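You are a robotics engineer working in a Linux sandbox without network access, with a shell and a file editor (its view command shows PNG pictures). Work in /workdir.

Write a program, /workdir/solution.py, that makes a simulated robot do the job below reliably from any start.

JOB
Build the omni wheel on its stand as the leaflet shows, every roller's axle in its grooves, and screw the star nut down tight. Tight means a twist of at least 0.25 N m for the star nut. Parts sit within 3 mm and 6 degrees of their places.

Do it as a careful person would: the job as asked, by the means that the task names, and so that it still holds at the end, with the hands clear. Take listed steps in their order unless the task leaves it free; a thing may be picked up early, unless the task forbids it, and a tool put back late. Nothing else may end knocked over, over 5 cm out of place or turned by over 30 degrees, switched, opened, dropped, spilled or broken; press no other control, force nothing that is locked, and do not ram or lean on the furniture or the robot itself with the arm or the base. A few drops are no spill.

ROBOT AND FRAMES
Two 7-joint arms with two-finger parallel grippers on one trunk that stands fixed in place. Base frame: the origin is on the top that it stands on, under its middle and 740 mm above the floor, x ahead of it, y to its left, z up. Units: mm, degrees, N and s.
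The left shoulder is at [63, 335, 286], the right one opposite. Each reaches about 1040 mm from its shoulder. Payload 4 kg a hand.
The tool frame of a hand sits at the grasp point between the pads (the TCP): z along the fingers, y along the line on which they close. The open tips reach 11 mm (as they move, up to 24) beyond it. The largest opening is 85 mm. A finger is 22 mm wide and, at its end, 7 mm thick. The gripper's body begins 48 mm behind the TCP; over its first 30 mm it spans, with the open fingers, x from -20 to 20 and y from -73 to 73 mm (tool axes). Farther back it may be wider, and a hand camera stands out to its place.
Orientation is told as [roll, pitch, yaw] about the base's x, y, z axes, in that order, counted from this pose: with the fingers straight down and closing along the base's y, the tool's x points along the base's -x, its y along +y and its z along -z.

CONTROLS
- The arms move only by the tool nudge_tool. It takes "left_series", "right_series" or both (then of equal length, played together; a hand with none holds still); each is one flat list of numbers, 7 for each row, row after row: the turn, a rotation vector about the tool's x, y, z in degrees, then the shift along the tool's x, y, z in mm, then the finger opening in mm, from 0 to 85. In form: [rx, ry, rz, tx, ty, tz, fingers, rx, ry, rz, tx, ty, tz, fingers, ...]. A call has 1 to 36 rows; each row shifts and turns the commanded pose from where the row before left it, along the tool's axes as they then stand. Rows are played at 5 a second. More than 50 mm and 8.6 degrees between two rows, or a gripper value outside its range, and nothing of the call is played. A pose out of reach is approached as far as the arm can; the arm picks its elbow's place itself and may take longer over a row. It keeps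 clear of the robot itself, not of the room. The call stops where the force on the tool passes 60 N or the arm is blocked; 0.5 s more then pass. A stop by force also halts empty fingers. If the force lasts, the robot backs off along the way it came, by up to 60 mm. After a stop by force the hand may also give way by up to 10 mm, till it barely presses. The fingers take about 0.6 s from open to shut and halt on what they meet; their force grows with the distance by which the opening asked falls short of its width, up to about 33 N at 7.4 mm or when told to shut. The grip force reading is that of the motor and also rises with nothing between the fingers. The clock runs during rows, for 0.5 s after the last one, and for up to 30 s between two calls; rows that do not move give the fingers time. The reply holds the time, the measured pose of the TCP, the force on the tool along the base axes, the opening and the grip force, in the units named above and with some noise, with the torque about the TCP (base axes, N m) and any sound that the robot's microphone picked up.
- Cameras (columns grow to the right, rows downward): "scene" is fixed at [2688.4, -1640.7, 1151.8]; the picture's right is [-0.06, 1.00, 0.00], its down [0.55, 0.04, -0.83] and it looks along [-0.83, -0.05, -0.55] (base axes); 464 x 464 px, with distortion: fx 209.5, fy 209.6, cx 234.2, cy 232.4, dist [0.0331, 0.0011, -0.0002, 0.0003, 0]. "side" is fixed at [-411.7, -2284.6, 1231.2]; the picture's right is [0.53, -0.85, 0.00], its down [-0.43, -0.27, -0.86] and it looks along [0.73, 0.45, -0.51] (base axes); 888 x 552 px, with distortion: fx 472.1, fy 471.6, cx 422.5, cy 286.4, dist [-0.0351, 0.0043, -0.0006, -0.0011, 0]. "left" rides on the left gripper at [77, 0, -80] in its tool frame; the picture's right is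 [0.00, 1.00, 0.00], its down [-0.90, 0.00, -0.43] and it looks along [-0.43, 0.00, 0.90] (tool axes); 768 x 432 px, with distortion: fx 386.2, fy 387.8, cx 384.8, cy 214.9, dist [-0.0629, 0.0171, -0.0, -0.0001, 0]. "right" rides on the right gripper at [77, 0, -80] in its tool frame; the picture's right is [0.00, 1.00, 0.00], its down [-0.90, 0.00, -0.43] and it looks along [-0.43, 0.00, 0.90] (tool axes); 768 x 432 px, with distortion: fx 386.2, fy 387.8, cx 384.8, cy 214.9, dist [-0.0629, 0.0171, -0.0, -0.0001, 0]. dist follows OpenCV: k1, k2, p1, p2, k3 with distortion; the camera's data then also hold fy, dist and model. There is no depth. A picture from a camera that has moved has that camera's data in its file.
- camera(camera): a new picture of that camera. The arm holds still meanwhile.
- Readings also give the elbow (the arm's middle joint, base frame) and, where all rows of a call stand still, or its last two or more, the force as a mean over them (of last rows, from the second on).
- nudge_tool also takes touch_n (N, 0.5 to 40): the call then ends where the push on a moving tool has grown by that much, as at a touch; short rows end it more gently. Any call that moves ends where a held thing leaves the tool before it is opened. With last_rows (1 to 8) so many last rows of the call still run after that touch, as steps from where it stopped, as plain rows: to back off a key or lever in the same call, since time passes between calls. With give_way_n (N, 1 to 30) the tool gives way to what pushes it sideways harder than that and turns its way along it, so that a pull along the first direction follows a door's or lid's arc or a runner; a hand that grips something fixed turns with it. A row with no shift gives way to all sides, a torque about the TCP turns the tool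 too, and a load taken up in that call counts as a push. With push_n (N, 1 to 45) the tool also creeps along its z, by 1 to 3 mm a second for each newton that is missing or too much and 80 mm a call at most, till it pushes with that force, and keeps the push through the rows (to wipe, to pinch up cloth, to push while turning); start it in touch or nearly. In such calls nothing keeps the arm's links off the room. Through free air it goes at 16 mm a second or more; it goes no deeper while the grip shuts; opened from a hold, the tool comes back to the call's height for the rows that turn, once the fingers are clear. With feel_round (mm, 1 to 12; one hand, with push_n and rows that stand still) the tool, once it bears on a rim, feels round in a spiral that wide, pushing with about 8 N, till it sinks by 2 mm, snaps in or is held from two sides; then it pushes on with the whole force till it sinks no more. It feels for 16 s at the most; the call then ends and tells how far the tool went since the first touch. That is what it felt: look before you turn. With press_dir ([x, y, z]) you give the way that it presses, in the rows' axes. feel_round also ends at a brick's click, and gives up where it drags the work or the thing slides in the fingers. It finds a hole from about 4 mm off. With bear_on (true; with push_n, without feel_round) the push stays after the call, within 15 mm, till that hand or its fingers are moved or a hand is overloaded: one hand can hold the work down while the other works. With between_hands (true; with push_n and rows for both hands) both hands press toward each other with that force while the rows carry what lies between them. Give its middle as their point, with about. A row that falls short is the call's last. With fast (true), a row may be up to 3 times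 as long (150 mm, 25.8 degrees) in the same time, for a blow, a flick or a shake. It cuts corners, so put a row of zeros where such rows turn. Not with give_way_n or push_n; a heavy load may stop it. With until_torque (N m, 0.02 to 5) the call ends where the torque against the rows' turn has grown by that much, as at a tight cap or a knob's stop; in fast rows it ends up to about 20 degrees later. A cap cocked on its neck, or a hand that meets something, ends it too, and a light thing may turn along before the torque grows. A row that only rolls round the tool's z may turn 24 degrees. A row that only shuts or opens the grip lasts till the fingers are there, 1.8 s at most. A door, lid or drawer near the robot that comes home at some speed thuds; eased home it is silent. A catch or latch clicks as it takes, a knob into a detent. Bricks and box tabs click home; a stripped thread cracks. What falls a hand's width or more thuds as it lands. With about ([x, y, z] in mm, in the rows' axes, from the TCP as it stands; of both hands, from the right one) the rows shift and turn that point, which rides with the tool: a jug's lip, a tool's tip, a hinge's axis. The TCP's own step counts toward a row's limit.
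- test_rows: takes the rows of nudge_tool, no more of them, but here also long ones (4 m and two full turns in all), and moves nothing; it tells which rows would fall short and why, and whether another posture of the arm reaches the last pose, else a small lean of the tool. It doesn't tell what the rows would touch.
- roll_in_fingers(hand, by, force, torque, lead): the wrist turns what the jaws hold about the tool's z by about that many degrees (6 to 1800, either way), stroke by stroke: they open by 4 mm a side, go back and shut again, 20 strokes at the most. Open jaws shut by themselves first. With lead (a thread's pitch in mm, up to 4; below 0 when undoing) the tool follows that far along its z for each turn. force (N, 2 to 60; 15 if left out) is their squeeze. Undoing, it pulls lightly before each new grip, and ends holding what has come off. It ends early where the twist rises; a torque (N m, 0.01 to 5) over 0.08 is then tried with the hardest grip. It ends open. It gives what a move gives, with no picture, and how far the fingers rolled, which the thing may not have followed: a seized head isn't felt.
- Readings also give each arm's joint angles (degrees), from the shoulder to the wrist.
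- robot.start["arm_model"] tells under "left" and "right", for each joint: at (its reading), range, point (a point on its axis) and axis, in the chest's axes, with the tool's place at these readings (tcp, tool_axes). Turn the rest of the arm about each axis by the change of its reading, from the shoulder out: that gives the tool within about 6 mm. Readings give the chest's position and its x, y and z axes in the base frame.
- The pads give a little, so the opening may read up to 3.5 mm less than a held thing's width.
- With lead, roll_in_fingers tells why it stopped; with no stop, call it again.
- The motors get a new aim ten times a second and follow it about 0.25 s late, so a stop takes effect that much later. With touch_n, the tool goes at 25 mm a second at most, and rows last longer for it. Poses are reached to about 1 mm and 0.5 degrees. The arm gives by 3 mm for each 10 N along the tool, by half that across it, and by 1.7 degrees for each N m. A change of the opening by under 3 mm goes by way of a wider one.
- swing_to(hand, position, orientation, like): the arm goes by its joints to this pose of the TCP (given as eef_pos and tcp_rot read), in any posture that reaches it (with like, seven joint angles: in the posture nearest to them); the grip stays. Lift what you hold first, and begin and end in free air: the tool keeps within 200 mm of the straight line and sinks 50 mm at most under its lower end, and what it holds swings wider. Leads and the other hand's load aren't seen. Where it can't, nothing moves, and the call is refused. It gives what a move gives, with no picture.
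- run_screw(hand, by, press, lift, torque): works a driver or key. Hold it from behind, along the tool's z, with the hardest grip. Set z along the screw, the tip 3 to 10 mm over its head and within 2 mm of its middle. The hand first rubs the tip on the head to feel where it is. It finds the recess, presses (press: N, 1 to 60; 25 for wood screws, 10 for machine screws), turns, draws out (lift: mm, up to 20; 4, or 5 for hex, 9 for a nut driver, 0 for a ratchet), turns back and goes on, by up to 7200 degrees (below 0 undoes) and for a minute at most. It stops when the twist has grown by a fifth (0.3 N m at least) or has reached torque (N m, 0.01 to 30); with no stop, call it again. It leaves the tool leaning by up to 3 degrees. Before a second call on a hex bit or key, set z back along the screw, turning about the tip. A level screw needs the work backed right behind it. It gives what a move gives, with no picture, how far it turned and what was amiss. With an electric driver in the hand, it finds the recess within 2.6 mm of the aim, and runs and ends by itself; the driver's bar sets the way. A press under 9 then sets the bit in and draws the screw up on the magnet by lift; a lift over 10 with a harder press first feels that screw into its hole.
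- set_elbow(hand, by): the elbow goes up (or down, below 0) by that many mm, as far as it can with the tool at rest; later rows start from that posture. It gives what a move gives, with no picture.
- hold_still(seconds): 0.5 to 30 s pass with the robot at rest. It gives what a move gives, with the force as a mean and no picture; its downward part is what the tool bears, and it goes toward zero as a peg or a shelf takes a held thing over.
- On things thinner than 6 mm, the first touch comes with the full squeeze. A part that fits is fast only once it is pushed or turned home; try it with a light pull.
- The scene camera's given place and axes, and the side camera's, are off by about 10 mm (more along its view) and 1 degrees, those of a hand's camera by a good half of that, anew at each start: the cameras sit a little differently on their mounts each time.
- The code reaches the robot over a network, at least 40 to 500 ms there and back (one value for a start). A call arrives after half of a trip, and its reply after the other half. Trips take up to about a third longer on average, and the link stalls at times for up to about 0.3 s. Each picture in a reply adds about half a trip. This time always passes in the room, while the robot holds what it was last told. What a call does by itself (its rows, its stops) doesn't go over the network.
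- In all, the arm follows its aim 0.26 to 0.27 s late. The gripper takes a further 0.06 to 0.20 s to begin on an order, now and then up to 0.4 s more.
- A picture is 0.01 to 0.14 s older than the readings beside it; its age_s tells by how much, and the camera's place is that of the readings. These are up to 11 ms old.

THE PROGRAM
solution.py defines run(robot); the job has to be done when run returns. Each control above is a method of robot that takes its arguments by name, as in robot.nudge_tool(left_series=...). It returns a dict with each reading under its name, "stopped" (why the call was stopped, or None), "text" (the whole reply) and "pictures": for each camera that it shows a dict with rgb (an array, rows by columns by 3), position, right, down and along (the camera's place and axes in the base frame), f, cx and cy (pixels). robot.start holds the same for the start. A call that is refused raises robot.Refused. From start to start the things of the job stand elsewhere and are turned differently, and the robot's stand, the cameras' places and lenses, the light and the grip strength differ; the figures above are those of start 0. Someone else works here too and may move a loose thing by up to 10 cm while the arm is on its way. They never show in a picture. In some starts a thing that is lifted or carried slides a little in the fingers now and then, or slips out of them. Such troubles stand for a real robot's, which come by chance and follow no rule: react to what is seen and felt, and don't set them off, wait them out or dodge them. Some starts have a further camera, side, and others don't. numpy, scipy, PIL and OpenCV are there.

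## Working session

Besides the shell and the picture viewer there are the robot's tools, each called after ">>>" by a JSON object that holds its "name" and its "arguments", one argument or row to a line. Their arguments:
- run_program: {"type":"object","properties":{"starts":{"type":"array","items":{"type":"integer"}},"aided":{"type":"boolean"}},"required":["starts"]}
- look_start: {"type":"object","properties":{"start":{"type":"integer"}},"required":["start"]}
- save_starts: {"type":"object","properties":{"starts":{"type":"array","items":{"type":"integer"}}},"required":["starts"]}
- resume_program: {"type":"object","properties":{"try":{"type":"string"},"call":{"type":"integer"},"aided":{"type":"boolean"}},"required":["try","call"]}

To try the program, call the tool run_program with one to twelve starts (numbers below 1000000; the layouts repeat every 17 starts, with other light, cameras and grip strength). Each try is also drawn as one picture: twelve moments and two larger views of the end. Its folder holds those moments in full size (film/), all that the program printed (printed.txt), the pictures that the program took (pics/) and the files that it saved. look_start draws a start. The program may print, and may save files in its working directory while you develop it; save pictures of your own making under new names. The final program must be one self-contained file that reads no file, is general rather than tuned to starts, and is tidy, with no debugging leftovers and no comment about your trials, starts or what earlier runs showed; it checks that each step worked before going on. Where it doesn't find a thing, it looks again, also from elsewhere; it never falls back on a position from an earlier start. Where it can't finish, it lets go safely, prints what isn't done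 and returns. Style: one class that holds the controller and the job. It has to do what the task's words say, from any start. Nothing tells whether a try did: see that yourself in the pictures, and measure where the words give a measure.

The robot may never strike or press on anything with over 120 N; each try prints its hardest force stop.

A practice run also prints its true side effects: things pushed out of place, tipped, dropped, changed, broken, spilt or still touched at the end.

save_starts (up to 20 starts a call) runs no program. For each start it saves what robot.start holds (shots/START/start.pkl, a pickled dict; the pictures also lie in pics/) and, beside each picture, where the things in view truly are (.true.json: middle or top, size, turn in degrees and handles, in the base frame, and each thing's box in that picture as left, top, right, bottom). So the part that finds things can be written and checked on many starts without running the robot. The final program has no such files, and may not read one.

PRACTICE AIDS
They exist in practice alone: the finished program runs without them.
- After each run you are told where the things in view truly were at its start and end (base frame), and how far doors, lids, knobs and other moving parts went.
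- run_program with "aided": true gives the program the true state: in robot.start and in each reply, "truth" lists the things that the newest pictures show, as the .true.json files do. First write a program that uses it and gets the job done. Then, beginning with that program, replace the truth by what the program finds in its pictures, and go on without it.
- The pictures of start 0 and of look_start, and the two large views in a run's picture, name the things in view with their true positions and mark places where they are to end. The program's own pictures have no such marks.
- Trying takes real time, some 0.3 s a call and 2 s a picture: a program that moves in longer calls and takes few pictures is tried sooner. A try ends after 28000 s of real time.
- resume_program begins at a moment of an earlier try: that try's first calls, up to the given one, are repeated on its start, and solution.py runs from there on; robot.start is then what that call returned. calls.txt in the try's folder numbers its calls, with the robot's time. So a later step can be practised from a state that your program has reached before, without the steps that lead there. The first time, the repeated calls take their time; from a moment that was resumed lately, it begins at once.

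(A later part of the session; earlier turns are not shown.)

```bash
cd /workdir; ls; wc -l src/*.py; for r in runs/024_*; do echo "== $r"; grep -E "^!!|^TRUTH" $r/log.txt | cut -c1-260; done | head -150
```

```text
dev
lg.py
mk.py
mos.py
mosaic0.py
ov.py
ov2.py
pic.py
pics
plan.py
runs
shots
show_true.py
sm.py
solution.py
src
st.py
start0
view
  472 src/a_vision.py
  789 src/b_robot.py
 1261 total
== runs/024_start1
!! DROP orange plate at [510.6 -90.  225.1] (call 53)
TRUTH [('wheel plate', [493.0, -220.0, 17.0], 172), ('wheel plate', [679.0, -307.0, 28.0], 0), ('wheel plate', [891.0, -242.0, 22.0], 0)]
!! Mishap dropped (call 54)
!! see_on_stand -> None (call 64)
!! touch_roller -> None (call 181)
!! Mishap the roller does not go into its pocket (call 231)
!! touch_roller -> None (call 274)
!! Mishap the roller does not go into its pocket (call 314)
!! touch_roller -> None (call 355)
!! Mishap the roller does not go into its pocket (call 393)
!! touch_roller -> None (call 436)
!! Mishap the roller does not go into its pocket (call 476)
!! touch_roller -> None (call 516)
!! Mishap the orange plate is not in its place (call 557)
!! touch_roller -> None (call 599)
!! Unfinished the roller does not go into its place (call 612)
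== runs/024_start10
!! DROP orange plate at [ 592.7 -281.6  224.7] (call 51)
TRUTH [('wheel plate', [631.0, -274.0, 22.0], 3), ('wheel plate', [693.0, -90.0, 28.0], 0), ('wheel plate', [922.0, -120.0, 21.0], 9)]
!! Mishap dropped (call 52)
!! see_on_stand -> None (call 62)
!! DROP roller at [ 446.5 -238.8  224.8] (call 172)
TRUTH [('ubber roller', [281.0, -265.0, 26.0], 59)]
!! Mishap dropped (call 173)
!! touch_roller -> None (call 182)
!! DROP roller at [ 388.8 -222.6  225.8] (call 276)
TRUTH [('ubber roller', [442.0, -216.0, 16.0], 140), ('ubber roller', [281.0, -265.0, 26.0], 59)]
!! Mishap dropped (call 277)
!! touch_roller -> None (call 286)
!! DROP white plate at [ 564.1 -218.3  225.3] (call 346)
TRUTH [('wheel plate', [508.0, -276.0, 51.0], 0), ('wheel plate', [566.0, -150.0, 18.0], 0), ('wheel plate', [922.0, -120.0, 21.0], 9)]
!! Mishap dropped (call 347)
!! see_on_stand -> None (call 359)
!! DROP roller at [ 367.  -311.9  225.8] (call 473)
TRUTH [('ubber roller', [442.0, -216.0, 16.0], 140), ('ubber roller', [161.0, -783.0, -724.0], 171)]
!! Mishap dropped (call 474)
!! touch_roller -> None (call 483)
!! DROP roller at [ 510.6 -312.9  224.7] (call 546)
TRUTH [('ubber roller', [488.0, -289.0, 114.0], 127), ('ubber roller', [161.0, -783.0, -724.0], 171)]
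!! Mishap dropped (call 547)
!! touch_roller -> None (call 556)
!! Mishap the roller does not go into its pocket (call 593)
!! touch_roller -> None (call 607)
!! Unfinished no roller was found within reach (call 702)
== runs/024_start11
!! DROP orange plate at [ 497.9 -110.3  225.3] (call 52)
TRUTH [('wheel plate', [602.0, -184.0, 22.0], 177), ('wheel plate', [704.0, -94.0, 28.0], 0), ('wheel plate', [873.0, -43.0, 22.0], 0)]
!! Mishap dropped (call 53)
!! see_on_stand -> None (call 65)
!! DROP roller at [ 409.6 -138.2  224.2] (call 144)
TRUTH [('ubber roller', [394.0, -141.0, 16.0], 36)]
!! Mishap dropped (call 145)
!! touch_roller -> None (call 154)
!! touch_roller -> None (call 218)
!! Mishap the roller does not go into its pocket (call 260)
!! touch_roller -> None (call 297)
!! Mishap the roller does not go into its pocket (call 338)
!! touch_roller -> None (call 377)
!! Mishap the roller does not go into its pocket (call 416)
!! touch_roller -> None (call 452)
!! Mishap the roller does not go into its pocket (call 493)
!! touch_roller -> None (call 530)
!! Unfinished the roller does not go into its place (call 543)
== runs/024_start12
!! DROP roller at [ 458.9 -327.4  224.2] (call 152)
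TRUTH [('ubber roller', [301.0, -351.0, 17.0], 48)]
!! Mishap dropped (call 153)
!! touch_roller -> None (call 162)
!! DROP white plate at [ 488.3 -257.1  224.4] (call 257)
TRUTH [('wheel plate', [486.0, -283.0, 51.0], 0), ('wheel plate', [541.0, -49.0, 18.0], 180), ('wheel plate', [855.0, -179.0, 22.0], 0)]
!! Mishap dropped (call 258)
!! see_on_stand -> None (call 270)
!! Mishap the white plate does not sit right in the fingers (call 332)
!! see_on_stand -> None (call 347)
!! Mishap the white plate does not sit right in the fingers (call 410)
!! see_on_stand -> None (call 425)
!! Unfinished no white plate was found within reach (call 480)
== runs/024_start14
!! DROP roller at [ 494.6 -168.8  225.1] (call 129)
TRUTH [('ubber roller', [465.0, -74.0, 16.0], 69)]
!! Mishap dropped (call 130)
!! touch_roller -> None (call 139)
!! DROP roller at [ 442.6 -236.8  225.6] (call 202)
TRUTH [('ubber roller', [465.0, -74.0, 16.0], 69), ('ubber roller', [456.0, -235.0, 39.0], 83)]
!! Mishap dropped (call 203)
!! touch_roller -> None (call 212)
!! Mishap the roller does not go into its pocket (call 251)
!! touch_roller -> None (call 265)
!! Mishap the roller does not go into its pocket (call 306)
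!! touch_roller -> None (call 320)
!! Mishap the roller does not go into its pocket (call 359)
!! touch_roller -> None (call 373)
!! Mishap the roller does not go into its pocket (call 410)
!! touch_roller -> None (call 424)
!! Mishap the roller does not go into its pocket (call 461)
!! touch_roller -> None (call 475)
!! Unfinished the roller does not go into its place (call 488)
== runs/024_start15
!! DROP orange plate at [ 523.4 -158.5  224. ] (call 51)
TRUTH [('wheel plate', [541.0, -174.0, 71.0], 58), ('wheel plate', [694.0, -122.0, 28.0], 0), ('wheel plate', [883.0, -135.0, 22.0], 0)]
!! Mishap dropped (call 52)
!! see_on_stand -> None (call 64)
!! Unfinished no orange plate was found within reach (call 104)
== runs/024_start16
!! DROP orange plate at [ 533.3 -107.4  225. ] (call 80)
TRUTH [('wheel plate', [609.0, -190.0, 25.0], 170), ('wheel plate', [710.0, -126.0, 28.0], 0), ('wheel plate', [894.0, -140.0, 22.0], 0)]
!! Mishap dropped (call 81)
!! see_on_stand -> None (call 93)
!! touch_roller -> None (call 203)
!! Mishap the roller does not go into its pocket (call 241)
!! touch_roller -> None (call 277)
!! Mishap the orange plate is not in its place (call 313)
!! touch_roller -> None (call 354)
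!! Mishap the orange plate is not in its place (call 391)
!! touch_roller -> None (call 428)
!! Mishap the orange plate is not in its place (call 463)
!! touch_roller -> None (call 503)
!! Mishap the roller does not go into its pocket (call 548)
!! touch_roller -> None (call 585)
!! Unfinished the roller does not go into its place (call 598)
== runs/024_start2
!! DROP roller at [ 506.1 -114.5  225.1] (call 103)
TRUTH [('ubber roller', [381.0, -77.0, 16.0], 11)]
!! Mishap dropped (call 104)
!! touch_roller -> None (call 113)
!! DROP roller at [486.2 -63.5 225.8] (call 174)
TRUTH [('ubber roller', [368.0, 49.0, 16.0], 105), ('ubber roller', [381.0, -77.0, 16.0], 11)]
!! Mishap dropped (call 175)
!! touch_roller -> None (call 184)
!! DROP roller at [412.9 -98.9 225.3] (call 330)
TRUTH [('ubber roller', [368.0, 49.0, 16.0], 105), ('ubber roller', [380.0, -106.0, 16.0], 1)]
!! Mishap dropped (call 331)
!! touch_roller -> None (call 340)
!! DROP roller at [ 375.1 -175.1  224.2] (call 422)
TRUTH [('ubber roller', [368.0, 49.0, 16.0], 105), ('ubber roller', [157.0, -1568.0, -724.0], 42)]
!! Mishap dropped (call 423)
!! touch_roller -> None (call 432)
!! Unfinished no roller was found within reach (call 559)
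== runs/024_start4
!! Mishap the roller does not sit right in the fingers (call 101)
!! touch_roller -> None (call 115)
!! DROP roller at [439.8 -93.9 225.3] (call 179)
TRUTH [('ubber roller', [397.0, -135.0, 16.0], 55)]
!! Mishap dropped (call 180)
!! touch_roller -> None (call 189)
!! DROP white plate at [ 572.6 -130.7  223.1] (call 301)
TRUTH [('wheel plate', [491.0, -139.0, 51.0], 0), ('wheel plate', [609.0, -125.0, 26.0], 8), ('wheel plate', [954.0, -123.0, 22.0], 0)]
!! Mishap dropped (call 302)
!! see_on_stand -> None (call 314)
```

```bash
cd /workdir; cat src/b_robot.py
```

```text
# ---------------------------------------------------------------- the hand

FINGERS_DOWN = np.diag([1.0, -1.0, -1.0])
HAND_BOXES = np.array([((-20, -73, -78), (20, 73, -48)), ((-60, -45, -125), (45, 45, -78)),
                       ((-45, -45, -310), (45, 45, -125)), ((45, -45, -110), (100, 45, -68))], float)


def hand_axes(azimuth, lean):
    """The tool's axes with its camera side towards `azimuth` and its fingers leaning that way."""
    return rot([0, 0, azimuth]) @ rot([0, -lean, 0]) @ FINGERS_DOWN


def euler_angles(pose):
    """Roll, pitch and yaw of a tool, as the robot tells them."""
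    axes = pose[:3, :3] * [-1, 1, -1]
    return [float(heading(axes[2, :0:-1])), float(-np.degrees(np.arcsin(axes[2, 0]))),
            float(heading(axes[:, 0]))]


def backed(pose, distance):
    return pose @ frame([0, 0, -distance])


def route(start, goal):
    """Poses on the straight way to a goal, no more than a row apart."""
    shift, turn = goal[:3, 3] - start[:3, 3], rot_vector(inv(start) @ goal)
    count = int(max(norm(shift) / 42, norm(turn) / 8)) + 1
    return [frame(start[:3, 3] + share * shift, start[:3, :3] @ rot(share * turn))
            for share in np.arange(1, count + 1) / count]


def hand_points(opening, margin):
    """Points spread through the hand grown by `margin`, closest together in the fingers."""
    clouds = []
    for boxes, spacing in ((finger_boxes(opening), 6), (HAND_BOXES, 11)):
        for low, high in boxes:
            axes = [np.linspace(a - margin, b + margin, int((b - a) / spacing) + 2)
                    for a, b in zip(low, high)]
            clouds.append(np.stack(np.meshgrid(*axes), -1).reshape(-1, 3))
    return np.vstack(clouds)


def grips(width, doubt, opening, azimuths, leans, band=None, makeshift=False):
    """Ways to hold a part, each with the tool's pose in the part's frame.

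    `width` lies between the pads, give or take `doubt`, and the hand comes with `opening`. The pads
    keep within the heights of `band`, or else take the part's origin. A makeshift grip serves only
    to lay the part down somewhere better.
    """
    ways = []
    for azimuth, lean in product(azimuths, leans):
        axes, slope = hand_axes(azimuth, lean), np.radians(lean)
        tips = 7.5 * axes[:, 2]
        if band is not None:
            low, high = band
            tips = rot(UP * azimuth) @ [(high - low) * np.tan(slope) / 2, 0, low + 11 * np.sin(slope)]
        ways.append(Record(pose=frame(tips - finger_reach(width) * axes[:, 2], axes), lean=lean,
                           width=width, doubt=doubt, opening=opening, makeshift=makeshift))
    return ways


FAR_LEANS = (0, 15, 25, *range(35, 71, 5))
GRIPS = {
    BOTTOM.name: grips(58, 4, 74, range(0, 360, 90), (30, 35, 40), band=(3, 18)),
    MIDDLE.name: grips(58, 4, 74, range(45, 360, 90), range(0, 41, 10), band=(19, 36)),
    TOP.name: grips(38, 4, 56, range(0, 360, 30), FAR_LEANS, band=(13.5, 23.5)),
    NUT.name: grips(39.6, 3, 58, range(0, 360, 60), FAR_LEANS, band=(5, 19)),
    ROLLER.name: grips(62, 1.3, 76, (0, 180), (0, 10, 20, 30, 40, 45, 50))
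    + grips(32, 3, 48, (90, 270), (0, 15, 30, 45), makeshift=True),
}


# ---------------------------------------------------------------- the job

WORK_AREA = ((100, 1080), (-440, 80))
SURVEY = np.array([(560, -200), (760, -200), (270, -210)])
SURVEY_SHIFTS = ((0, 0), (40, 90), (-30, -70))
FLOORS = (7, 25, 45)
TRAVEL_HEIGHT, STAND_OFF = 225, 85
COLLISION_COST = 200
BOARD_TOP, COLLAR_TOP, POST_TOP, THREAD_TOP, STUD_TOP = 10.0, 41.8, 117.8, 128.0, 138.0
AXLE_RADIUS, AXLE_DEPTH, BARREL_RADIUS = 46.2, 4.2, 16.3
PITCH = 1.25
TIGHT, TWIST = 0.25, 0.8  # N m: what the job asks for, and what the wrist is told to reach


class Mishap(Exception):
    """A step went other than planned and can be tried again."""


class Unfinished(Exception):
    """A step of the job cannot be done."""


class WheelBuilder:
    def __init__(self, robot):
        self.robot, self.reading = robot, robot.start
        self.opening = {"left": 85.0, "right": 85.0}
        arm = robot.start["arm_model"]["right"]
        shoulder, elbow, wrist = np.array(arm["point"])[[1, 3, 5]]
        self.shoulder = shoulder + robot.start["chest position"]
        self.links = norm(np.array([elbow - shoulder, wrist - elbow, arm["tcp"] - wrist]))
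        self.camera_on_hand = inv(self.hand()) @ make_view(robot.start["pictures"]["right"], None, 0).pose
        self.mount = np.eye(4)
        self.bench = self.stand = self.held = None
        self.loose, self.built, self.vacant = [], [], []

    # ------------------------------------------------------------ moving

    def hand(self, side="right"):
        roll, pitch, yaw = self.reading[f"{side}_tcp_rot"]
        axes = rot([0, 0, yaw]) @ rot([0, pitch, 0]) @ rot([roll, 0, 0]) @ np.diag([-1.0, 1.0, -1.0])
        return frame(self.reading[f"{side}_eef_pos"], axes)

    def width(self):
        return self.reading["right_grip_width"]

    def force(self):
        return np.array(self.reading["right_wrist_force"])

    def posture(self, pose):
        """The right arm's joint angles at a pose, with the elbow up, and how far it is stretched."""
        upper, fore, hand = self.links
        line = pose[:3, 3] - hand * pose[:3, 2] - self.shoulder
        stretch, across = norm(line), unit(np.cross(UP, line))
        along = min((stretch ** 2 + upper ** 2 - fore ** 2) / (2 * stretch), upper)
        elbow = along * unit(line) + np.sqrt(upper ** 2 - along ** 2) * np.cross(unit(line), across)
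        forearm = unit(line - elbow)
        hinge = np.cross(forearm, pose[:3, 2])
        joints = [heading(line), heading([elbow @ UP, np.cross(UP, elbow) @ across]), 0.0,
                  angle_between(elbow, forearm),
                  heading([hinge @ across, np.cross(hinge, across) @ forearm]),
                  angle_between(forearm, pose[:3, 2]),
                  heading([-hinge @ pose[:3, 1], hinge @ pose[:3, 0]])]
        return np.array(joints), stretch

    def strain(self, pose):
        """Grows as a pose nears the limits of the arm or the leaflet's side of the bench."""
        joints, stretch = self.posture(pose)
        twist, bend, roll = abs(joints[4:])
        x, y, z = put(pose, np.array([[100, 0, -80], [0, 73, -48], [0, -73, -48], [0, 0, -280]])).T
        excess = [(stretch - 690) / 2, (stretch - 725) * 10, (290 - stretch) / 2, 22 - bend, bend - 103,
                  (twist - 65) / 4, (roll - 150) / 6, *(y + 20 - 0.36 * z)[x < 790] / 6]
        return (np.maximum(excess, 0) ** 2).sum()

    def order(self, control, **arguments):
        """Calls a control; tells whether it ran to its end, and notices a part slipping out."""
        self.reading = control(**arguments)
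        stop = self.reading["stopped"] or ""
        if self.held is not None and self.held.firm:
            if "left the tool" in stop or abs(self.width() - self.held.width) > 2.5:
                raise Mishap(f"the {self.held.part.name} slipped")
        return not stop and "out of reach" not in self.reading["text"]

    def play(self, path, rest=0, side="right", **options):
        """Plays one row for each pose and then `rest` still ones; tells whether nothing stopped it."""
        poses = [self.hand(side), *path]
        poses += poses[-1:] * rest
        steps = [inv(a) @ b for a, b in zip(poses, poses[1:])]
        rows = [[*rot_vector(step).round(4), *step[:3, 3].round(4), self.opening[side]] for step in steps]
        calls = [{f"{side}_series": np.ravel(rows[i:i + 36]).tolist()} for i in range(0, len(rows), 36)]
        return all(self.order(self.robot.nudge_tool, **series, **options) for series in calls)

    def move(self, goal, rest=2, **options):
        return self.play(route(self.hand(), goal), rest, **options)

    def feel(self, goal, force):
        """Creeps towards a pose; tells whether it got there without a touch of that force."""
        return self.move(goal, rest=0, touch_n=force)

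    def swing(self, goal, joints, side="right"):
        """Goes to a pose by the joints; tells whether the robot found a way."""
        try:
            self.order(self.robot.swing_to, hand=side, position=goal[:3, 3].tolist(),
                       orientation=euler_angles(goal), like=np.clip(joints, -170, 170).tolist())
        except self.robot.Refused:
            return False
        return True

    def cross(self, goal):
        """Swings to a pose, if need be by way of an upright one with the wrist rolled half way."""
        joints = self.posture(goal)[0]
        if self.swing(goal, joints):
            return
        roll = (self.reading["right_joint angles"][6] + joints[6]) / 2
        place = (self.hand()[:3, 3] + goal[:3, 3]) / 2 + UP * 40
        half_way = min((frame(place, hand_axes(azimuth, 0)) for azimuth in range(0, 360, 10)),
                       key=lambda pose: abs(self.posture(pose)[0][6] - roll))
        for pose in (half_way, goal):
            if not self.swing(pose, self.posture(pose)[0]):
                self.move(pose, rest=0)

    def rise(self):
        if self.hand()[2, 3] < TRAVEL_HEIGHT - 10:
            self.move(at_height(self.hand(), TRAVEL_HEIGHT), rest=0)

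    def travel(self, goal):
        """Goes to a pose in free air, crossing above everything on the bench."""
        distance, angle = gap(self.hand(), goal)
        if distance > 40 or angle > 20:
            above = at_height(goal, max(goal[2, 3], TRAVEL_HEIGHT))
            self.rise()
            self.cross(above)
            if gap(self.hand(), above)[0] > 40:
                raise Mishap("the arm was stopped on its way")
        self.move(goal, rest=3)
        if gap(self.hand(), goal)[0] > 15:
            raise Mishap("the arm did not get to its place")

    def settle(self, goal, tolerance, tries=12):
        """Aims anew until the hand is within `tolerance` along and about the goal's axes, or presses."""
        for attempt in range(tries):
            error = inv(self.hand()) @ goal
            error = np.r_[error[:3, 3], rot_vector(error)]
            if np.all(abs(error) < np.array(tolerance) * (1 + attempt / 15)) or norm(self.force()) > 7:
                return
            self.move(self.hand() @ nudged(error * np.where(abs(error) > 2, 0.9, 0.5)), rest=1)

    def set_fingers(self, opening):
        self.opening["right"] = float(opening)
        self.play([], rest=3)

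    def park_left_arm(self):
        """Takes the left hand over the leaflet, its elbow upright and so clear of the wall."""
        start, mirror = self.hand("left"), np.diag([1.0, -1.0, 1.0, 1.0])
        self.play(route(start, at_height(start, max(start[2, 3], 335))), side="left")
        aside = frame([480, 250, 380], hand_axes(195, 0))
        if not self.swing(aside, self.posture(mirror @ aside @ mirror)[0], "left"):
            self.play(route(self.hand("left"), aside), side="left")

    # ------------------------------------------------------------ looking

    def look(self):
        view = make_view(self.robot.camera(camera="right")["pictures"]["right"], None, self.width())
        view.hand = view.pose @ inv(self.camera_on_hand)
        return view

    def gaze(self, point, azimuth, lean, distance):
        """The hand's pose that has `point` in the middle of the picture."""
        pose = frame(rotation=hand_axes(azimuth, lean))
        return frame(point - put(pose @ self.camera_on_hand, UP * distance)) @ pose

    def look_down_at(self, x, y, z=0, distance=440):
        """A wide view from whichever side is easiest on the arm."""
        poses = [(self.gaze(np.array([x, y, z]), azimuth, lean, distance),
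                  abs(azimuth) / 30 + abs(lean - 25) / 5)
                 for azimuth in (0, 90, -90) for lean in (5, 15, 25, 35, 45)]
        self.opening["right"] = 85.0
        self.travel(min(poses, key=lambda entry: self.strain(entry[0]) + entry[1])[0])
        return self.look()

    def obstacles(self, but=None):
        things = [(STAND, self.stand)] if self.stand is not None else []
        return things + [(item.part, item.pose) for item in self.built + self.loose if item is not but]

    def refit(self, part, guess, views, spread, but=None, slack=12):
        """The fit of a part near `guess`, or None unless edges and colour bear it out."""
        if part is ROLLER:
            spread = [*spread[:4], 0.01, spread[5]]
        others = self.obstacles(but)
        if self.held is not None:
            others.append((self.held.part, views[-1].hand @ self.held.pose))
        others = [(other, pose) for other, pose in others if norm(pose[:2, 3] - guess[:2, 3]) < 150
                  and (other.colour != part.colour or gap(pose, guess)[0] > 25)]
        result = fit(part, guess, spread, views, self.mount, others, slack, 8 if slack else 4)
        camera = views[-1].pose @ self.mount
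        if part.colour == "black" and colour_share(part, result.pose, views[-1], camera, self.bench) < 0.7:
            return None
        return result if result.support > (0.6 if len(views) == 1 else 0.45) else None

    def is_plausible(self, part, result):
        """Whether a loose part shows plainly, and is no shadow under a plate or in a pocket."""
        if result is None or result.shown < 0.6:
            return False
        if part.colour != "black":
            return True
        place, turn = result.pose[:3, 3], heading(result.pose[:3, 0])
        pockets = [self.pocket(plate, angle) for plate in self.plates() for angle in range(0, 360, 45)]
        in_pocket = any(norm(place[:2] - pocket[:2, 3]) < 12
                        and abs(wrap(turn - heading(pocket[:3, 0]), 180)) < 20 for pocket in pockets)
        in_plate = any(norm(place[:2] - pose[:2, 3]) < plate.radius
                       and place[2] < pose[2, 3] + plate.height + 8
                       for plate, pose in self.obstacles() if plate in (BOTTOM, MIDDLE, TOP))
        return place[2] + part.level > 11 and not in_plate and not (in_pocket and part is ROLLER)

    def recognise(self, part, guess, views, spread, but=None, slack=0, steep=False):
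        """Fits a loose part near `guess`; where that does not convince, also as leaning on an edge."""
        results = [self.refit(part, guess, views, spread, but, slack)]
        leans = ring(500 / part.radius, 6)
        if part is ROLLER:
            leans = leans[::3] if len(views) > 1 and results[0] is None else []
        elif results[0] is not None and results[0].support > 0.8:
            leans = []
        elif steep and part is not NUT:
            leans = [*leans, *ring(20, 8), *ring(35, 10)]
        pivot = frame(UP * part.level)
        results += [self.refit(part, levelled(guess @ pivot) @ turned(x, y) @ inv(pivot), views,
                               [*spread[:3], 5, 5, spread[5]], but, slack) for x, y in leans]
        return max((result for result in results if self.is_plausible(part, result)),
                   key=lambda result: result.support + 0.05 * (result is results[0]), default=None)
< truncated lines 303-490 >
...             self.survey([part])
            else:
                return
        raise Unfinished(f"the {part.name} could not be picked up")

    def close_on(self, grasp, grip):
        """Comes down round a part and shuts the fingers; tells whether they hold it as they should."""
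        if not self.feel(backed(grasp, 2), 6):
            return False
        self.settle(grasp, [1.0, 1.5, 0.8, 1.5, 1.5, 1.5], tries=5)
        self.set_fingers(0)
        return abs(self.width() - grip.width) < grip.doubt

    def grasp(self, item, grip):
        """Takes hold of a part from the stand-off and lifts it; tells whether it is in the hand."""
        part, grasp, on_post = item.part, item.pose @ grip.pose, self.off_axis(item.pose) < 10
        holds = self.close_on(grasp, grip)
        in_hand, start = inv(self.hand()) @ item.pose, self.hand()
        if holds:
            self.feel(raised(start, STUD_TOP + 8 - item.pose[2, 3] if on_post else 10), 15)
            self.play([], rest=3)
            if part is ROLLER and self.force()[2] < -1.8:  # too heavy: its cradle has come along
                holds = False
                self.feel(start, 5)
        if not holds or self.width() < 3:
            self.set_fingers(grip.opening)
            self.move(backed(grasp, STAND_OFF))
            return False
        if part is ROLLER and not grip.makeshift:
            in_hand = frame(in_hand[:3, 3] * [1, 0, 1], FINGERS_DOWN)
        if part.colour != "black" and tilt(item.pose) < 3 and self.off_axis(item.pose) > 150:
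            self.vacant.append(levelled(item.pose))
        self.held = Record(part=part, grip=grip, pose=in_hand, width=self.width(), firm=True)
        self.forget([other for other in self.loose if other is item or other.part is part is not ROLLER])
        lifted = raised(self.hand(), 14)
        self.play([lifted, *route(lifted, backed(lifted, 40 if on_post else STAND_OFF))], rest=2)
        if not grip.makeshift:
            self.check_hold(self.look())
        return True

    def check_hold(self, view):
        """Measures anew how the held part sits in the fingers."""
        part, grip = self.held.part, self.held.grip
        spread = [3, 0.5, 3, 1, 1, 1] if part is ROLLER else [3, 3, 3, 4, 4, 4]
        for slack in (12, 40):
            result = self.refit(part, view.hand @ self.held.pose, [view], spread, slack=slack)
            if result is not None and abs(self.width() - grip.width) < grip.doubt + 1:
                self.held.pose = inv(view.hand) @ result.pose
                return
        raise Mishap(f"the {part.name} does not sit right in the fingers")

    def carried(self):
        return self.hand() @ self.held.pose

    def off_axis(self, pose):
        return norm(pose[:2, 3] - self.stand[:2, 3])

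    def let_go(self, opening, distance=STAND_OFF):
        self.held = None
        self.set_fingers(opening)
        self.move(backed(self.hand(), distance), rest=3)

    def set_down(self):
        """Lowers what the fingers hold until it rests where a plate has lain, or else straight down."""
        part = self.held.part
        if self.off_axis(self.carried()) < 10:
            self.feel(raised(self.hand(), max(STUD_TOP + 8 - self.carried()[2, 3], 0)), 20)
        free = [place for place in self.vacant
                if all(gap(place, item.pose)[0] > part.radius + item.part.radius for item in self.loose)]
        leans = (0, 20, 40) if part is ROLLER and not self.held.grip.makeshift else (0,)
        goals = [raised(place, 60) @ turned(z=turn) @ turned(y=-lean) @ inv(self.held.pose)
                 for place, turn, lean in product(free, range(0, 360, 30), leans)]
        if goals:
            with suppress(Mishap):
                self.travel(min(goals, key=lambda goal: self.strain(goal) + self.strain(raised(goal, -50))))
        self.feel(raised(self.hand(), -self.carried()[2, 3] - 5), 4)

    def free_hand(self, seat=None):
        """Lets go without a fall: over its seat a part is left there, elsewhere it is laid down."""
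        if self.held is not None:
            self.held.firm = False
            offset = self.carried()[:3, 3] - (np.inf if seat is None else seat[:3, 3])
            if self.width() > 3 and not (norm(offset[:2]) < 5 and offset[2] < 20):
                self.set_down()
            self.let_go(min(self.width() + 16, 85), 40)
        self.rise()

    # ------------------------------------------------------------ the steps

    def plates(self):
        return [item for item in self.built if item.part.colour != "black"]

    def next_seat(self):
        """Where the next plate or the nut belongs, on top of what is built."""
        plates = self.plates()
        turn = wrap(heading(plates[-1].pose[:3, 0]) - heading(self.stand[:3, 0]), 90) if plates else 0
        return raised(self.stand, COLLAR_TOP + sum(item.part.height for item in plates)) @ turned(z=turn)

    def pocket(self, plate, turn):
        """Where a roller lies with its axle in the plate's grooves."""
        top = levelled(at_height(plate.pose, plate.top))
        return top @ turned(z=turn) @ frame([AXLE_RADIUS, 0, -AXLE_DEPTH])

    def add(self, part, find_seat, place, inspect):
        """Fetches a part and places it, again if need be, until `inspect` finds it in its seat."""
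        for _ in range(6):
            try:
                self.fetch(part, find_seat())
                place(find_seat())
            except Mishap:
                self.free_hand(find_seat())
                self.follow_stand()
            pose = inspect(find_seat())
            if pose is not None:
                self.built.append(Record(part=part, pose=pose, top=find_seat()[2, 3] + part.height))
                return
            self.search(part)
        raise Unfinished(f"the {part.name} does not go into its place")

    def lower(self, stages, twist):
        """Feels the held part down through those of the poses that lie below it, up to a touch."""
        for stage in stages:
            goal = stage @ turned(z=twist) @ inv(self.held.pose)
            if goal[2, 3] < self.hand()[2, 3] + 2:
                if not self.feel(goal, 8):
                    return
                if stage is not stages[-1]:
                    self.settle(goal, [0.6, 0.6, 0.8, 0.6, 0.6, 0.6])

    def thread_on(self, stages, home):
        """Lowers the held part through poses on the stand's axis, and lets go at height `home`."""
        self.travel(at_height(stages[0], STUD_TOP + 15) @ inv(self.held.pose))
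        twists = [0, 0.7, -0.7, 0, 1.5, -1.5, 0.7, -0.7, 2.5, -2.5]
        for attempt in range(len(twists)):
            self.check_hold(self.look())
            self.lower(stages, twists[0])
            if attempt and self.carried()[2, 3] > max(POST_TOP - 6, home + 2.5):
                self.play([], rest=2, push_n=8, feel_round=4, press_dir=(-self.hand()[2, :3]).tolist())
            above = self.carried()[2, 3] - home
            if above < -5:
                self.move(raised(self.hand(), 30))
                raise Mishap(f"nothing bears the {self.held.part.name}")
            if above < 2.5:
                self.let_go(self.held.grip.opening)
                return
            if above < 13:  # its pockets have met the ends of the rollers
                twists.pop(0)
            self.move(raised(self.hand(), 5))
        raise Mishap(f"the {self.held.part.name} does not go down")

    def see_on_stand(self, part, guess, low, high):
        """The pose of a part that is seen on the stand's axis between two heights, or None."""
        x, y, z = guess[:3, 3]
        for attempt in range(2):
            near = gap(self.hand(), guess)[0] < 150 and attempt == 0
            view = self.look() if near else self.look_down_at(x + 40 * attempt, y, z, 250)
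            results = [self.refit(part, guess @ turned(z=turn), [view], [1, 1, 4, 2, 2, 5])
                       for turn in (range(0, NUT.period, 10) if part is NUT else [0])]
            best = max(filter(None, results), key=lambda result: result.support, default=None)
            if best is not None and low < best.pose[2, 3] < high and self.off_axis(best.pose) < 3:
                return best.pose
        return None

    def add_plate(self, part):
        def place(seat):
            aim = self.plan_place(part, seat, inv(self.held.pose), self.hand())[1]
            square_on = aim @ turned(z=wrap(heading(self.stand[:3, 0]) - heading(aim[:3, 0]), 90))
            self.thread_on([*(at_height(square_on, z) for z in (STUD_TOP + 4, POST_TOP + 2, POST_TOP - 8)),
                            raised(aim, 13), raised(aim, -8)], seat[2, 3])

        self.add(part, self.next_seat, place,
                 lambda seat: self.see_on_stand(part, seat, seat[2, 3] - 4, seat[2, 3] + 3))

    def add_bottom_plate(self):
        """The first plate, once it sits, also serves to refine the camera's place on the hand."""
        self.add_plate(BOTTOM)
        plate, stations = self.built[-1], ((110, 25, 210), (20, 0, 220), (-90, 0, 220))
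        result = self.calibrate(BOTTOM, plate.pose, [], stations, [(STAND, self.stand)])
        if result.support > 0.6:
            plate.pose, self.mount = result.pose, result.mount

    def lay_roller(self, plate, turn):
        """Brings the axle over its grooves, the finger tips just above the plate, and lets it sink in."""
        self.travel(raised(self.pocket(plate, turn), 55) @ inv(self.held.pose))
        view = self.look()
        self.check_hold(view)
        result = self.refit(plate.part, plate.pose, [view], [1, 1, 1, 0.5, 0.5, 3], plate)
        if result is None:
            raise Mishap(f"the {plate.part.name} is not in its place")
        plate.pose = result.pose
        goal = at_height(self.pocket(plate, turn) @ inv(self.held.pose), plate.top + 1.5 + finger_reach(62))
        for _ in range(3):
            self.settle(raised(goal, 14), [1, 0.8, 2, 1, 1, 1])
            self.feel(goal, 5)
            if self.hand()[2, 3] < goal[2, 3] + 3:
                self.settle(goal, [0.9, 0.45, 1, 1, 1, 0.8])
                self.let_go(70, 32)
                return
            self.move(raised(self.hand(), 8))
        raise Mishap("the roller does not go into its pocket")

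    def touch_roller(self, seat):
        """Feels the barrel's top, which lies low enough only with the axle in both grooves."""
        tips_on_top = raised(seat, BARREL_RADIUS + finger_reach(0)) @ frame(rotation=FINGERS_DOWN)
        self.travel(raised(tips_on_top, 16))
        for _ in range(3):
            self.set_fingers(0)
            touched = not self.feel(raised(tips_on_top, -6), 3)
            excess = self.hand()[2, 3] - tips_on_top[2, 3]
            if not touched or excess > 14:
                return None
            if excess < 2:
                return seat
            self.move(raised(tips_on_top, 20))
            self.set_fingers(70)
            pinch = at_height(tips_on_top, seat[2, 3] + AXLE_DEPTH + 2 + finger_reach(43))
            self.feel(pinch, 5)
            self.settle(pinch, [1, 0.5, 1, 1, 1, 1])
            self.set_fingers(41)  # the barrel's ends between the pads centre it in the pocket
            self.let_go(70, 30)
        return None

    def add_rollers(self, first_turn):
        plate = self.built[-1]
        for turn in range(first_turn, 360, 90):
            self.add(ROLLER, lambda: self.pocket(plate, turn), lambda _: self.lay_roller(plate, turn),
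                     self.touch_roller)

    def add_nut(self):
        """Leaves the nut on the stud, resting on the start of the thread."""
        def place(seat):
            aim = self.plan_place(NUT, seat, inv(self.held.pose), self.hand())[1]
            self.thread_on([at_height(aim, STUD_TOP + 3), raised(aim, -8)], THREAD_TOP + 0.5)

        self.add(NUT, lambda: at_height(self.stand, THREAD_TOP), place,
                 lambda seat: self.see_on_stand(NUT, seat, THREAD_TOP - 8, THREAD_TOP + 6))

    def screw_down(self):
        """Turns the nut stroke by stroke; tells whether it stood a firm twist twice running."""
        firm = 0
        for _ in range(7):
            self.settle(frame([*self.stand[:2, 3], self.hand()[2, 3]],
                              hand_axes(heading(self.hand()[:3, 0]), 0)), [0.5, 0.5, 1, 0.6, 0.6, 3])
            self.order(self.robot.roll_in_fingers, hand="right", by=900, lead=PITCH, force=15, torque=TWIST)
            stop = self.reading["stopped"] or ""
            slipping_at = re.search(r"about ([\d.]+) N m", stop)
            twist = TWIST if "torque asked for" in stop else float(slipping_at[1]) if slipping_at else 0
            firm = firm + 1 if twist > 2 * TIGHT else 0
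            if firm == 2:
                return True
        return False

    def tighten_nut(self):
        """Starts the thread under a light push, then turns the nut until it bears on the plate."""
        nut, home = self.built.pop(), self.built[-1].top
        for _ in range(3):
            upright = levelled(frame([*self.stand[:2, 3], nut.pose[2, 3]], nut.pose[:3, :3]))
            grip = min((grip for grip in GRIPS[NUT.name] if grip.lean == 0),
                       key=lambda grip: abs(self.posture(upright @ grip.pose)[0][6] - 115))
            self.opening["right"] = grip.opening
            self.travel(backed(upright @ grip.pose, 40))
            self.close_on(upright @ grip.pose, grip)
            self.play([self.hand() @ turned(z=angle) for angle in range(12, 181, 12)], rest=1,
                      push_n=4, until_torque=0.3)
            self.set_fingers(56)
            self.move(self.hand() @ turned(z=-120))
            tight = self.screw_down()
            self.let_go(60)
            nut.pose = self.see_on_stand(NUT, at_height(self.stand, home + 1), home - 4, STUD_TOP)
            if nut.pose is None:
                break
            if tight and nut.pose[2, 3] < home + 4:
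                return
        raise Unfinished("the star nut is not tight on the plate")

    def get_ready(self):
        self.park_left_arm()
        self.find_stand()
        self.survey([BOTTOM, MIDDLE, TOP, NUT, ROLLER])

    def build(self):
        steps = [("finding the stand and the parts", self.get_ready),
                 ("the orange plate", self.add_bottom_plate),
                 ("the lower rollers", lambda: self.add_rollers(0)),
                 ("the white plate", lambda: self.add_plate(MIDDLE)),
                 ("the upper rollers", lambda: self.add_rollers(45)),
                 ("the yellow plate", lambda: self.add_plate(TOP)),
                 ("putting the star nut on", self.add_nut),
                 ("tightening the star nut", self.tighten_nut)]
        try:
            while steps:
                steps[0][1]()
                steps.pop(0)
        except (Mishap, Unfinished, self.robot.Refused) as trouble:
            print(f"Stopped because {trouble}. Not done: {', '.join(name for name, _ in steps)}.")
        self.free_hand()


def run(robot):
    WheelBuilder(robot).build()
```

```bash
cd /workdir; sed -n 300,495p src/b_robot.py
```

```text
                               [*spread[:3], 5, 5, spread[5]], but, slack) for x, y in leans]
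        return max((result for result in results if self.is_plausible(part, result)),
                   key=lambda result: result.support + 0.05 * (result is results[0]), default=None)

    def note(self, part, view, area=WORK_AREA, floor=FLOORS[0]):
        """Adds to the loose parts those of one kind that a view shows lying at about height `floor`."""
        base, count, spread = floor, 3, [5, 5, 8, 4, 4, 5]
        if part is ROLLER:
            base, count, spread = floor + 19, 12, [5, 5, 1.5, 0.2, 0.2, 5]
        for guess in spot(part, view, view.pose @ self.mount, area, base, self.bench, count):
            result = self.recognise(part, guess, [view], spread, steep=floor > FLOORS[0])
            if result is None:
                continue
            worth = result.support + result.shown / 2 - gap(result.pose, view.pose)[0] / 1000
            rivals = [item for item in self.loose
                      if item.part.colour == part.colour and gap(item.pose, result.pose)[0] < 30]
            if all(worth > item.worth for item in rivals):
                self.forget(rivals)
                self.loose.append(Record(part=part, pose=result.pose, worth=worth))

    def forget(self, items):
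        self.loose = [item for item in self.loose if all(item is not other for other in items)]

    def calibrate(self, part, pose, views, stations, others=()):
        """Fits a part and the camera's true place on the hand to pairs of views from several sides."""
        result = Record(pose=pose, mount=self.mount)
        for azimuth, lean, distance in stations:
            station = self.gaze(put(result.pose, UP * 30), azimuth, lean, distance)
            for aside in (-0.3, 0.3):
                self.travel(station @ frame([0, aside * distance, 0]))
                views = views + [self.look()]
                for slack in (30, 4):
                    result = fit(part, result.pose, [6, 6, 1, 0.3, 0.3, 3], views, result.mount, others,
                                 slack, mount_spread=[3, 3, 5, 0.5, 0.5, 0.5])
        return result

    def find_stand(self):
        """Finds the stand with a camera whose place on the hand is at first known only roughly."""
        for x, y in np.vstack([SURVEY[:2] + shift for shift in SURVEY_SHIFTS]):
            view = self.look_down_at(x, y)
            if self.bench is None:
                self.bench = bench_colour(view, WORK_AREA)
            mounts = [frame(UP * forward) for forward in range(-24, 25, 8)]
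            fits = [fit(STAND, guess, [5, 5, 2, 0.5, 0.5, 4], [view], mount, reach=5) for mount in mounts
                    for guess in spot(STAND, view, view.pose @ mount, WORK_AREA, 0, self.bench, 1)]
            best = max(fits, key=lambda result: result.support, default=None)
            if best is not None and best.support > 0.5:
                self.mount = best.mount
                stations = (0, 0, 300), (-100, 0, 280), (110, 20, 280)
                result = self.calibrate(STAND, best.pose, [view], stations)
                if result.support > 0.5:
                    self.stand, self.mount = levelled(at_height(result.pose, 0)), result.mount
                    return
        raise Unfinished("the stand was not found")

    def has_loose(self, part):
        return any(item.part is part for item in self.loose)

    def survey(self, parts, shift=(0, 0)):
        """Looks over the bench; parts that do not lie on it are looked for on top of other things."""
        views = [self.look_down_at(x, y) for x, y in SURVEY + shift]
        for floor in FLOORS:
            for view in views:
                for part in parts:
                    self.note(part, view, floor=floor)
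            parts = [part for part in parts if not self.has_loose(part)]

    def follow_stand(self):
        """Returns a view of the stand; if it was pushed, all that is built has gone along with it."""
        top = ([Record(part=STAND, pose=self.stand)] + self.plates())[-1]
        view, shifts = self.look_down_at(*self.stand[:2, 3], 60, 370), [np.eye(4)]
        for guess in spot(top.part, view, view.pose @ self.mount, self.around_stand(190),
                          top.pose[2, 3], self.bench, 1):
            turn = wrap(heading(guess[:3, 0]) - heading(top.pose[:3, 0]), 90)
            shifts.append(frame(guess[:3, 3], rot(UP * turn)) @ frame(-top.pose[:3, 3]))
        best = max((fit(STAND, shift @ self.stand, [5, 5, 0.2, 0.1, 0.1, 4], [view], self.mount,
                        [(item.part, shift @ item.pose) for item in self.built], 10) for shift in shifts),
                   key=lambda result: result.support)
        if best.support > 0.5 and max(gap(best.pose, self.stand)) > 1.5:
            shift = levelled(at_height(best.pose, 0)) @ inv(self.stand)
            self.stand = shift @ self.stand
            for item in self.built:
                item.pose = shift @ item.pose
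        return view

    def around_stand(self, reach):
        return self.stand[:2, 3:] + [-reach, reach]

    def search(self, part):
        """Looks afresh for the loose parts of one kind, also on top of what is built."""
        self.forget([item for item in self.loose if item.part is part])
        view, top = self.follow_stand(), self.next_seat()[2, 3]
        for floor in [top - 3] if part is ROLLER else np.arange(top, THREAD_TOP, 15):
            self.note(part, view, self.around_stand(130), floor)
        self.survey([part])

    # ------------------------------------------------------------ picking up and letting go

    def crowding(self, poses, opening, but=None):
        """Grows as the hand at any of these poses comes near the bench or a known part."""
        cost = 0.0
        for margin, weight in ((0.5, COLLISION_COST), (4, 8)):
            cloud = hand_points(opening, margin)
            points = np.stack([put(pose, cloud) for pose in poses])
            cost += weight * (points[..., 2] < np.where(cloud[:, 2] < -20, BOARD_TOP, 0)).any()
            points = points[points[..., 2] < STUD_TOP]
            for part, pose in self.obstacles(but):
                near = points[norm(points[:, :2] - pose[:2, 3]) < part.radius + 5]
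                cost += weight * part.inside(put(inv(pose), near)).any()
        return cost

    def plan_place(self, part, seat, grip, start):
        """Of the turns that the part's symmetry allows, the cost and seat easiest to reach from `start`."""
        seats = [seat @ turned(z=turn) for turn in range(0, 360, part.period)]
        roll = self.posture(start)[0][6]
        costs = [self.strain(s @ grip) + self.strain(at_height(s, STUD_TOP + 15) @ grip)
                 + ((self.posture(s @ grip)[0][6] - roll) / 100) ** 2 for s in seats]
        return min(costs), seats[int(np.argmin(costs))]

    def plan_grip(self, item, seat, failed):
        """The cost and the grip, if any, that suit best both where a part lies and where it goes."""
        plans = []
        for grip in GRIPS[item.part.name]:
            grasp = item.pose @ grip.pose
            cost = grip.lean / 4 + 80 * grip.makeshift - 50 * item.worth
            cost += self.strain(grasp) + self.strain(backed(grasp, STAND_OFF))
            cost += sum(20 * (abs(grasp[:3, 1] @ other[:3, 1]) > 0.9) + 30 * (gap(grasp, other)[1] < 15)
                        for other in failed if gap(grasp, other)[0] < 30)
            if item.part is not ROLLER:
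                cost += self.plan_place(item.part, seat, grip.pose, grasp)[0]
            plans.append((cost, grip))
        best = (10 * COLLISION_COST, None)
        for cost, grip in sorted(plans, key=lambda plan: plan[0]):
            if cost >= best[0]:
                break
            stand_off, *way = [backed(item.pose @ grip.pose, back) for back in (STAND_OFF, 50, 20, 0)]
            if self.crowding([stand_off, raised(stand_off, 40)], grip.opening) < COLLISION_COST:
                cost += self.crowding(way, grip.opening, item)
                best = min(best, (cost, grip), key=lambda plan: plan[0])
        return best

    def approach(self, item, grip):
        """Goes to the stand-off and returns close views; the depth of a black part takes two."""
        self.opening["right"] = grip.opening
        stand_off = backed(item.pose @ grip.pose, STAND_OFF)
        if item.part.colour != "black":
            self.travel(stand_off)
            return [self.look()]
        shifts = ((110, 0, 0), (70, 0, 0), (0, 90, 0), (0, -90, 0), (90, 0, -70), (0, 0, -90))
        sides = [stand_off @ frame(shift) for shift in shifts]
        costs = [self.strain(side) + self.crowding(route(stand_off, raised(side, -10)), grip.opening)
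                 + 3 * rank for rank, side in enumerate(sides)]
        self.travel(sides[int(np.argmin(costs))])
        first = self.look()
        self.move(stand_off, rest=3)
        return [first, self.look()]

    def fetch(self, part, seat):
        """Picks up a part of this kind, wherever it lies by now; one on the stand comes first."""
        failed, shifts = [], list(SURVEY_SHIFTS)
        spread = [6, 6, 6, 0.2 if part is ROLLER else 5, 5, 6]
        for _ in range(16):
            while not self.has_loose(part):
                if not shifts:
                    raise Unfinished(f"no {part.name} was found within reach")
                self.survey([part], shifts.pop(0))
            items = [item for item in self.loose if item.part is part]
            items = [item for item in items if self.off_axis(item.pose) < 70] or items
            _, grip, item = min(((*self.plan_grip(item, seat, failed), item) for item in items),
                                key=lambda plan: plan[0])
            if grip is None:
                self.forget(items)
                continue
            try:
                views = self.approach(item, grip)
            except Mishap:
                failed.append(item.pose @ grip.pose)
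                continue
            result = self.recognise(part, item.pose, views, spread, item, 20)
            if result is None:
                self.forget([item])
                self.note(part, views[-1])
                continue
            moved, item.pose = gap(result.pose, item.pose), result.pose
            if not np.all(np.less(moved, (14, 10))):
                continue
            if not self.grasp(item, grip):
                failed.append(item.pose @ grip.pose)
            elif grip.makeshift:
                self.free_hand()
                self.survey([part])
            else:
                return
        raise Unfinished(f"the {part.name} could not be picked up")

    def close_on(self, grasp, grip):
```

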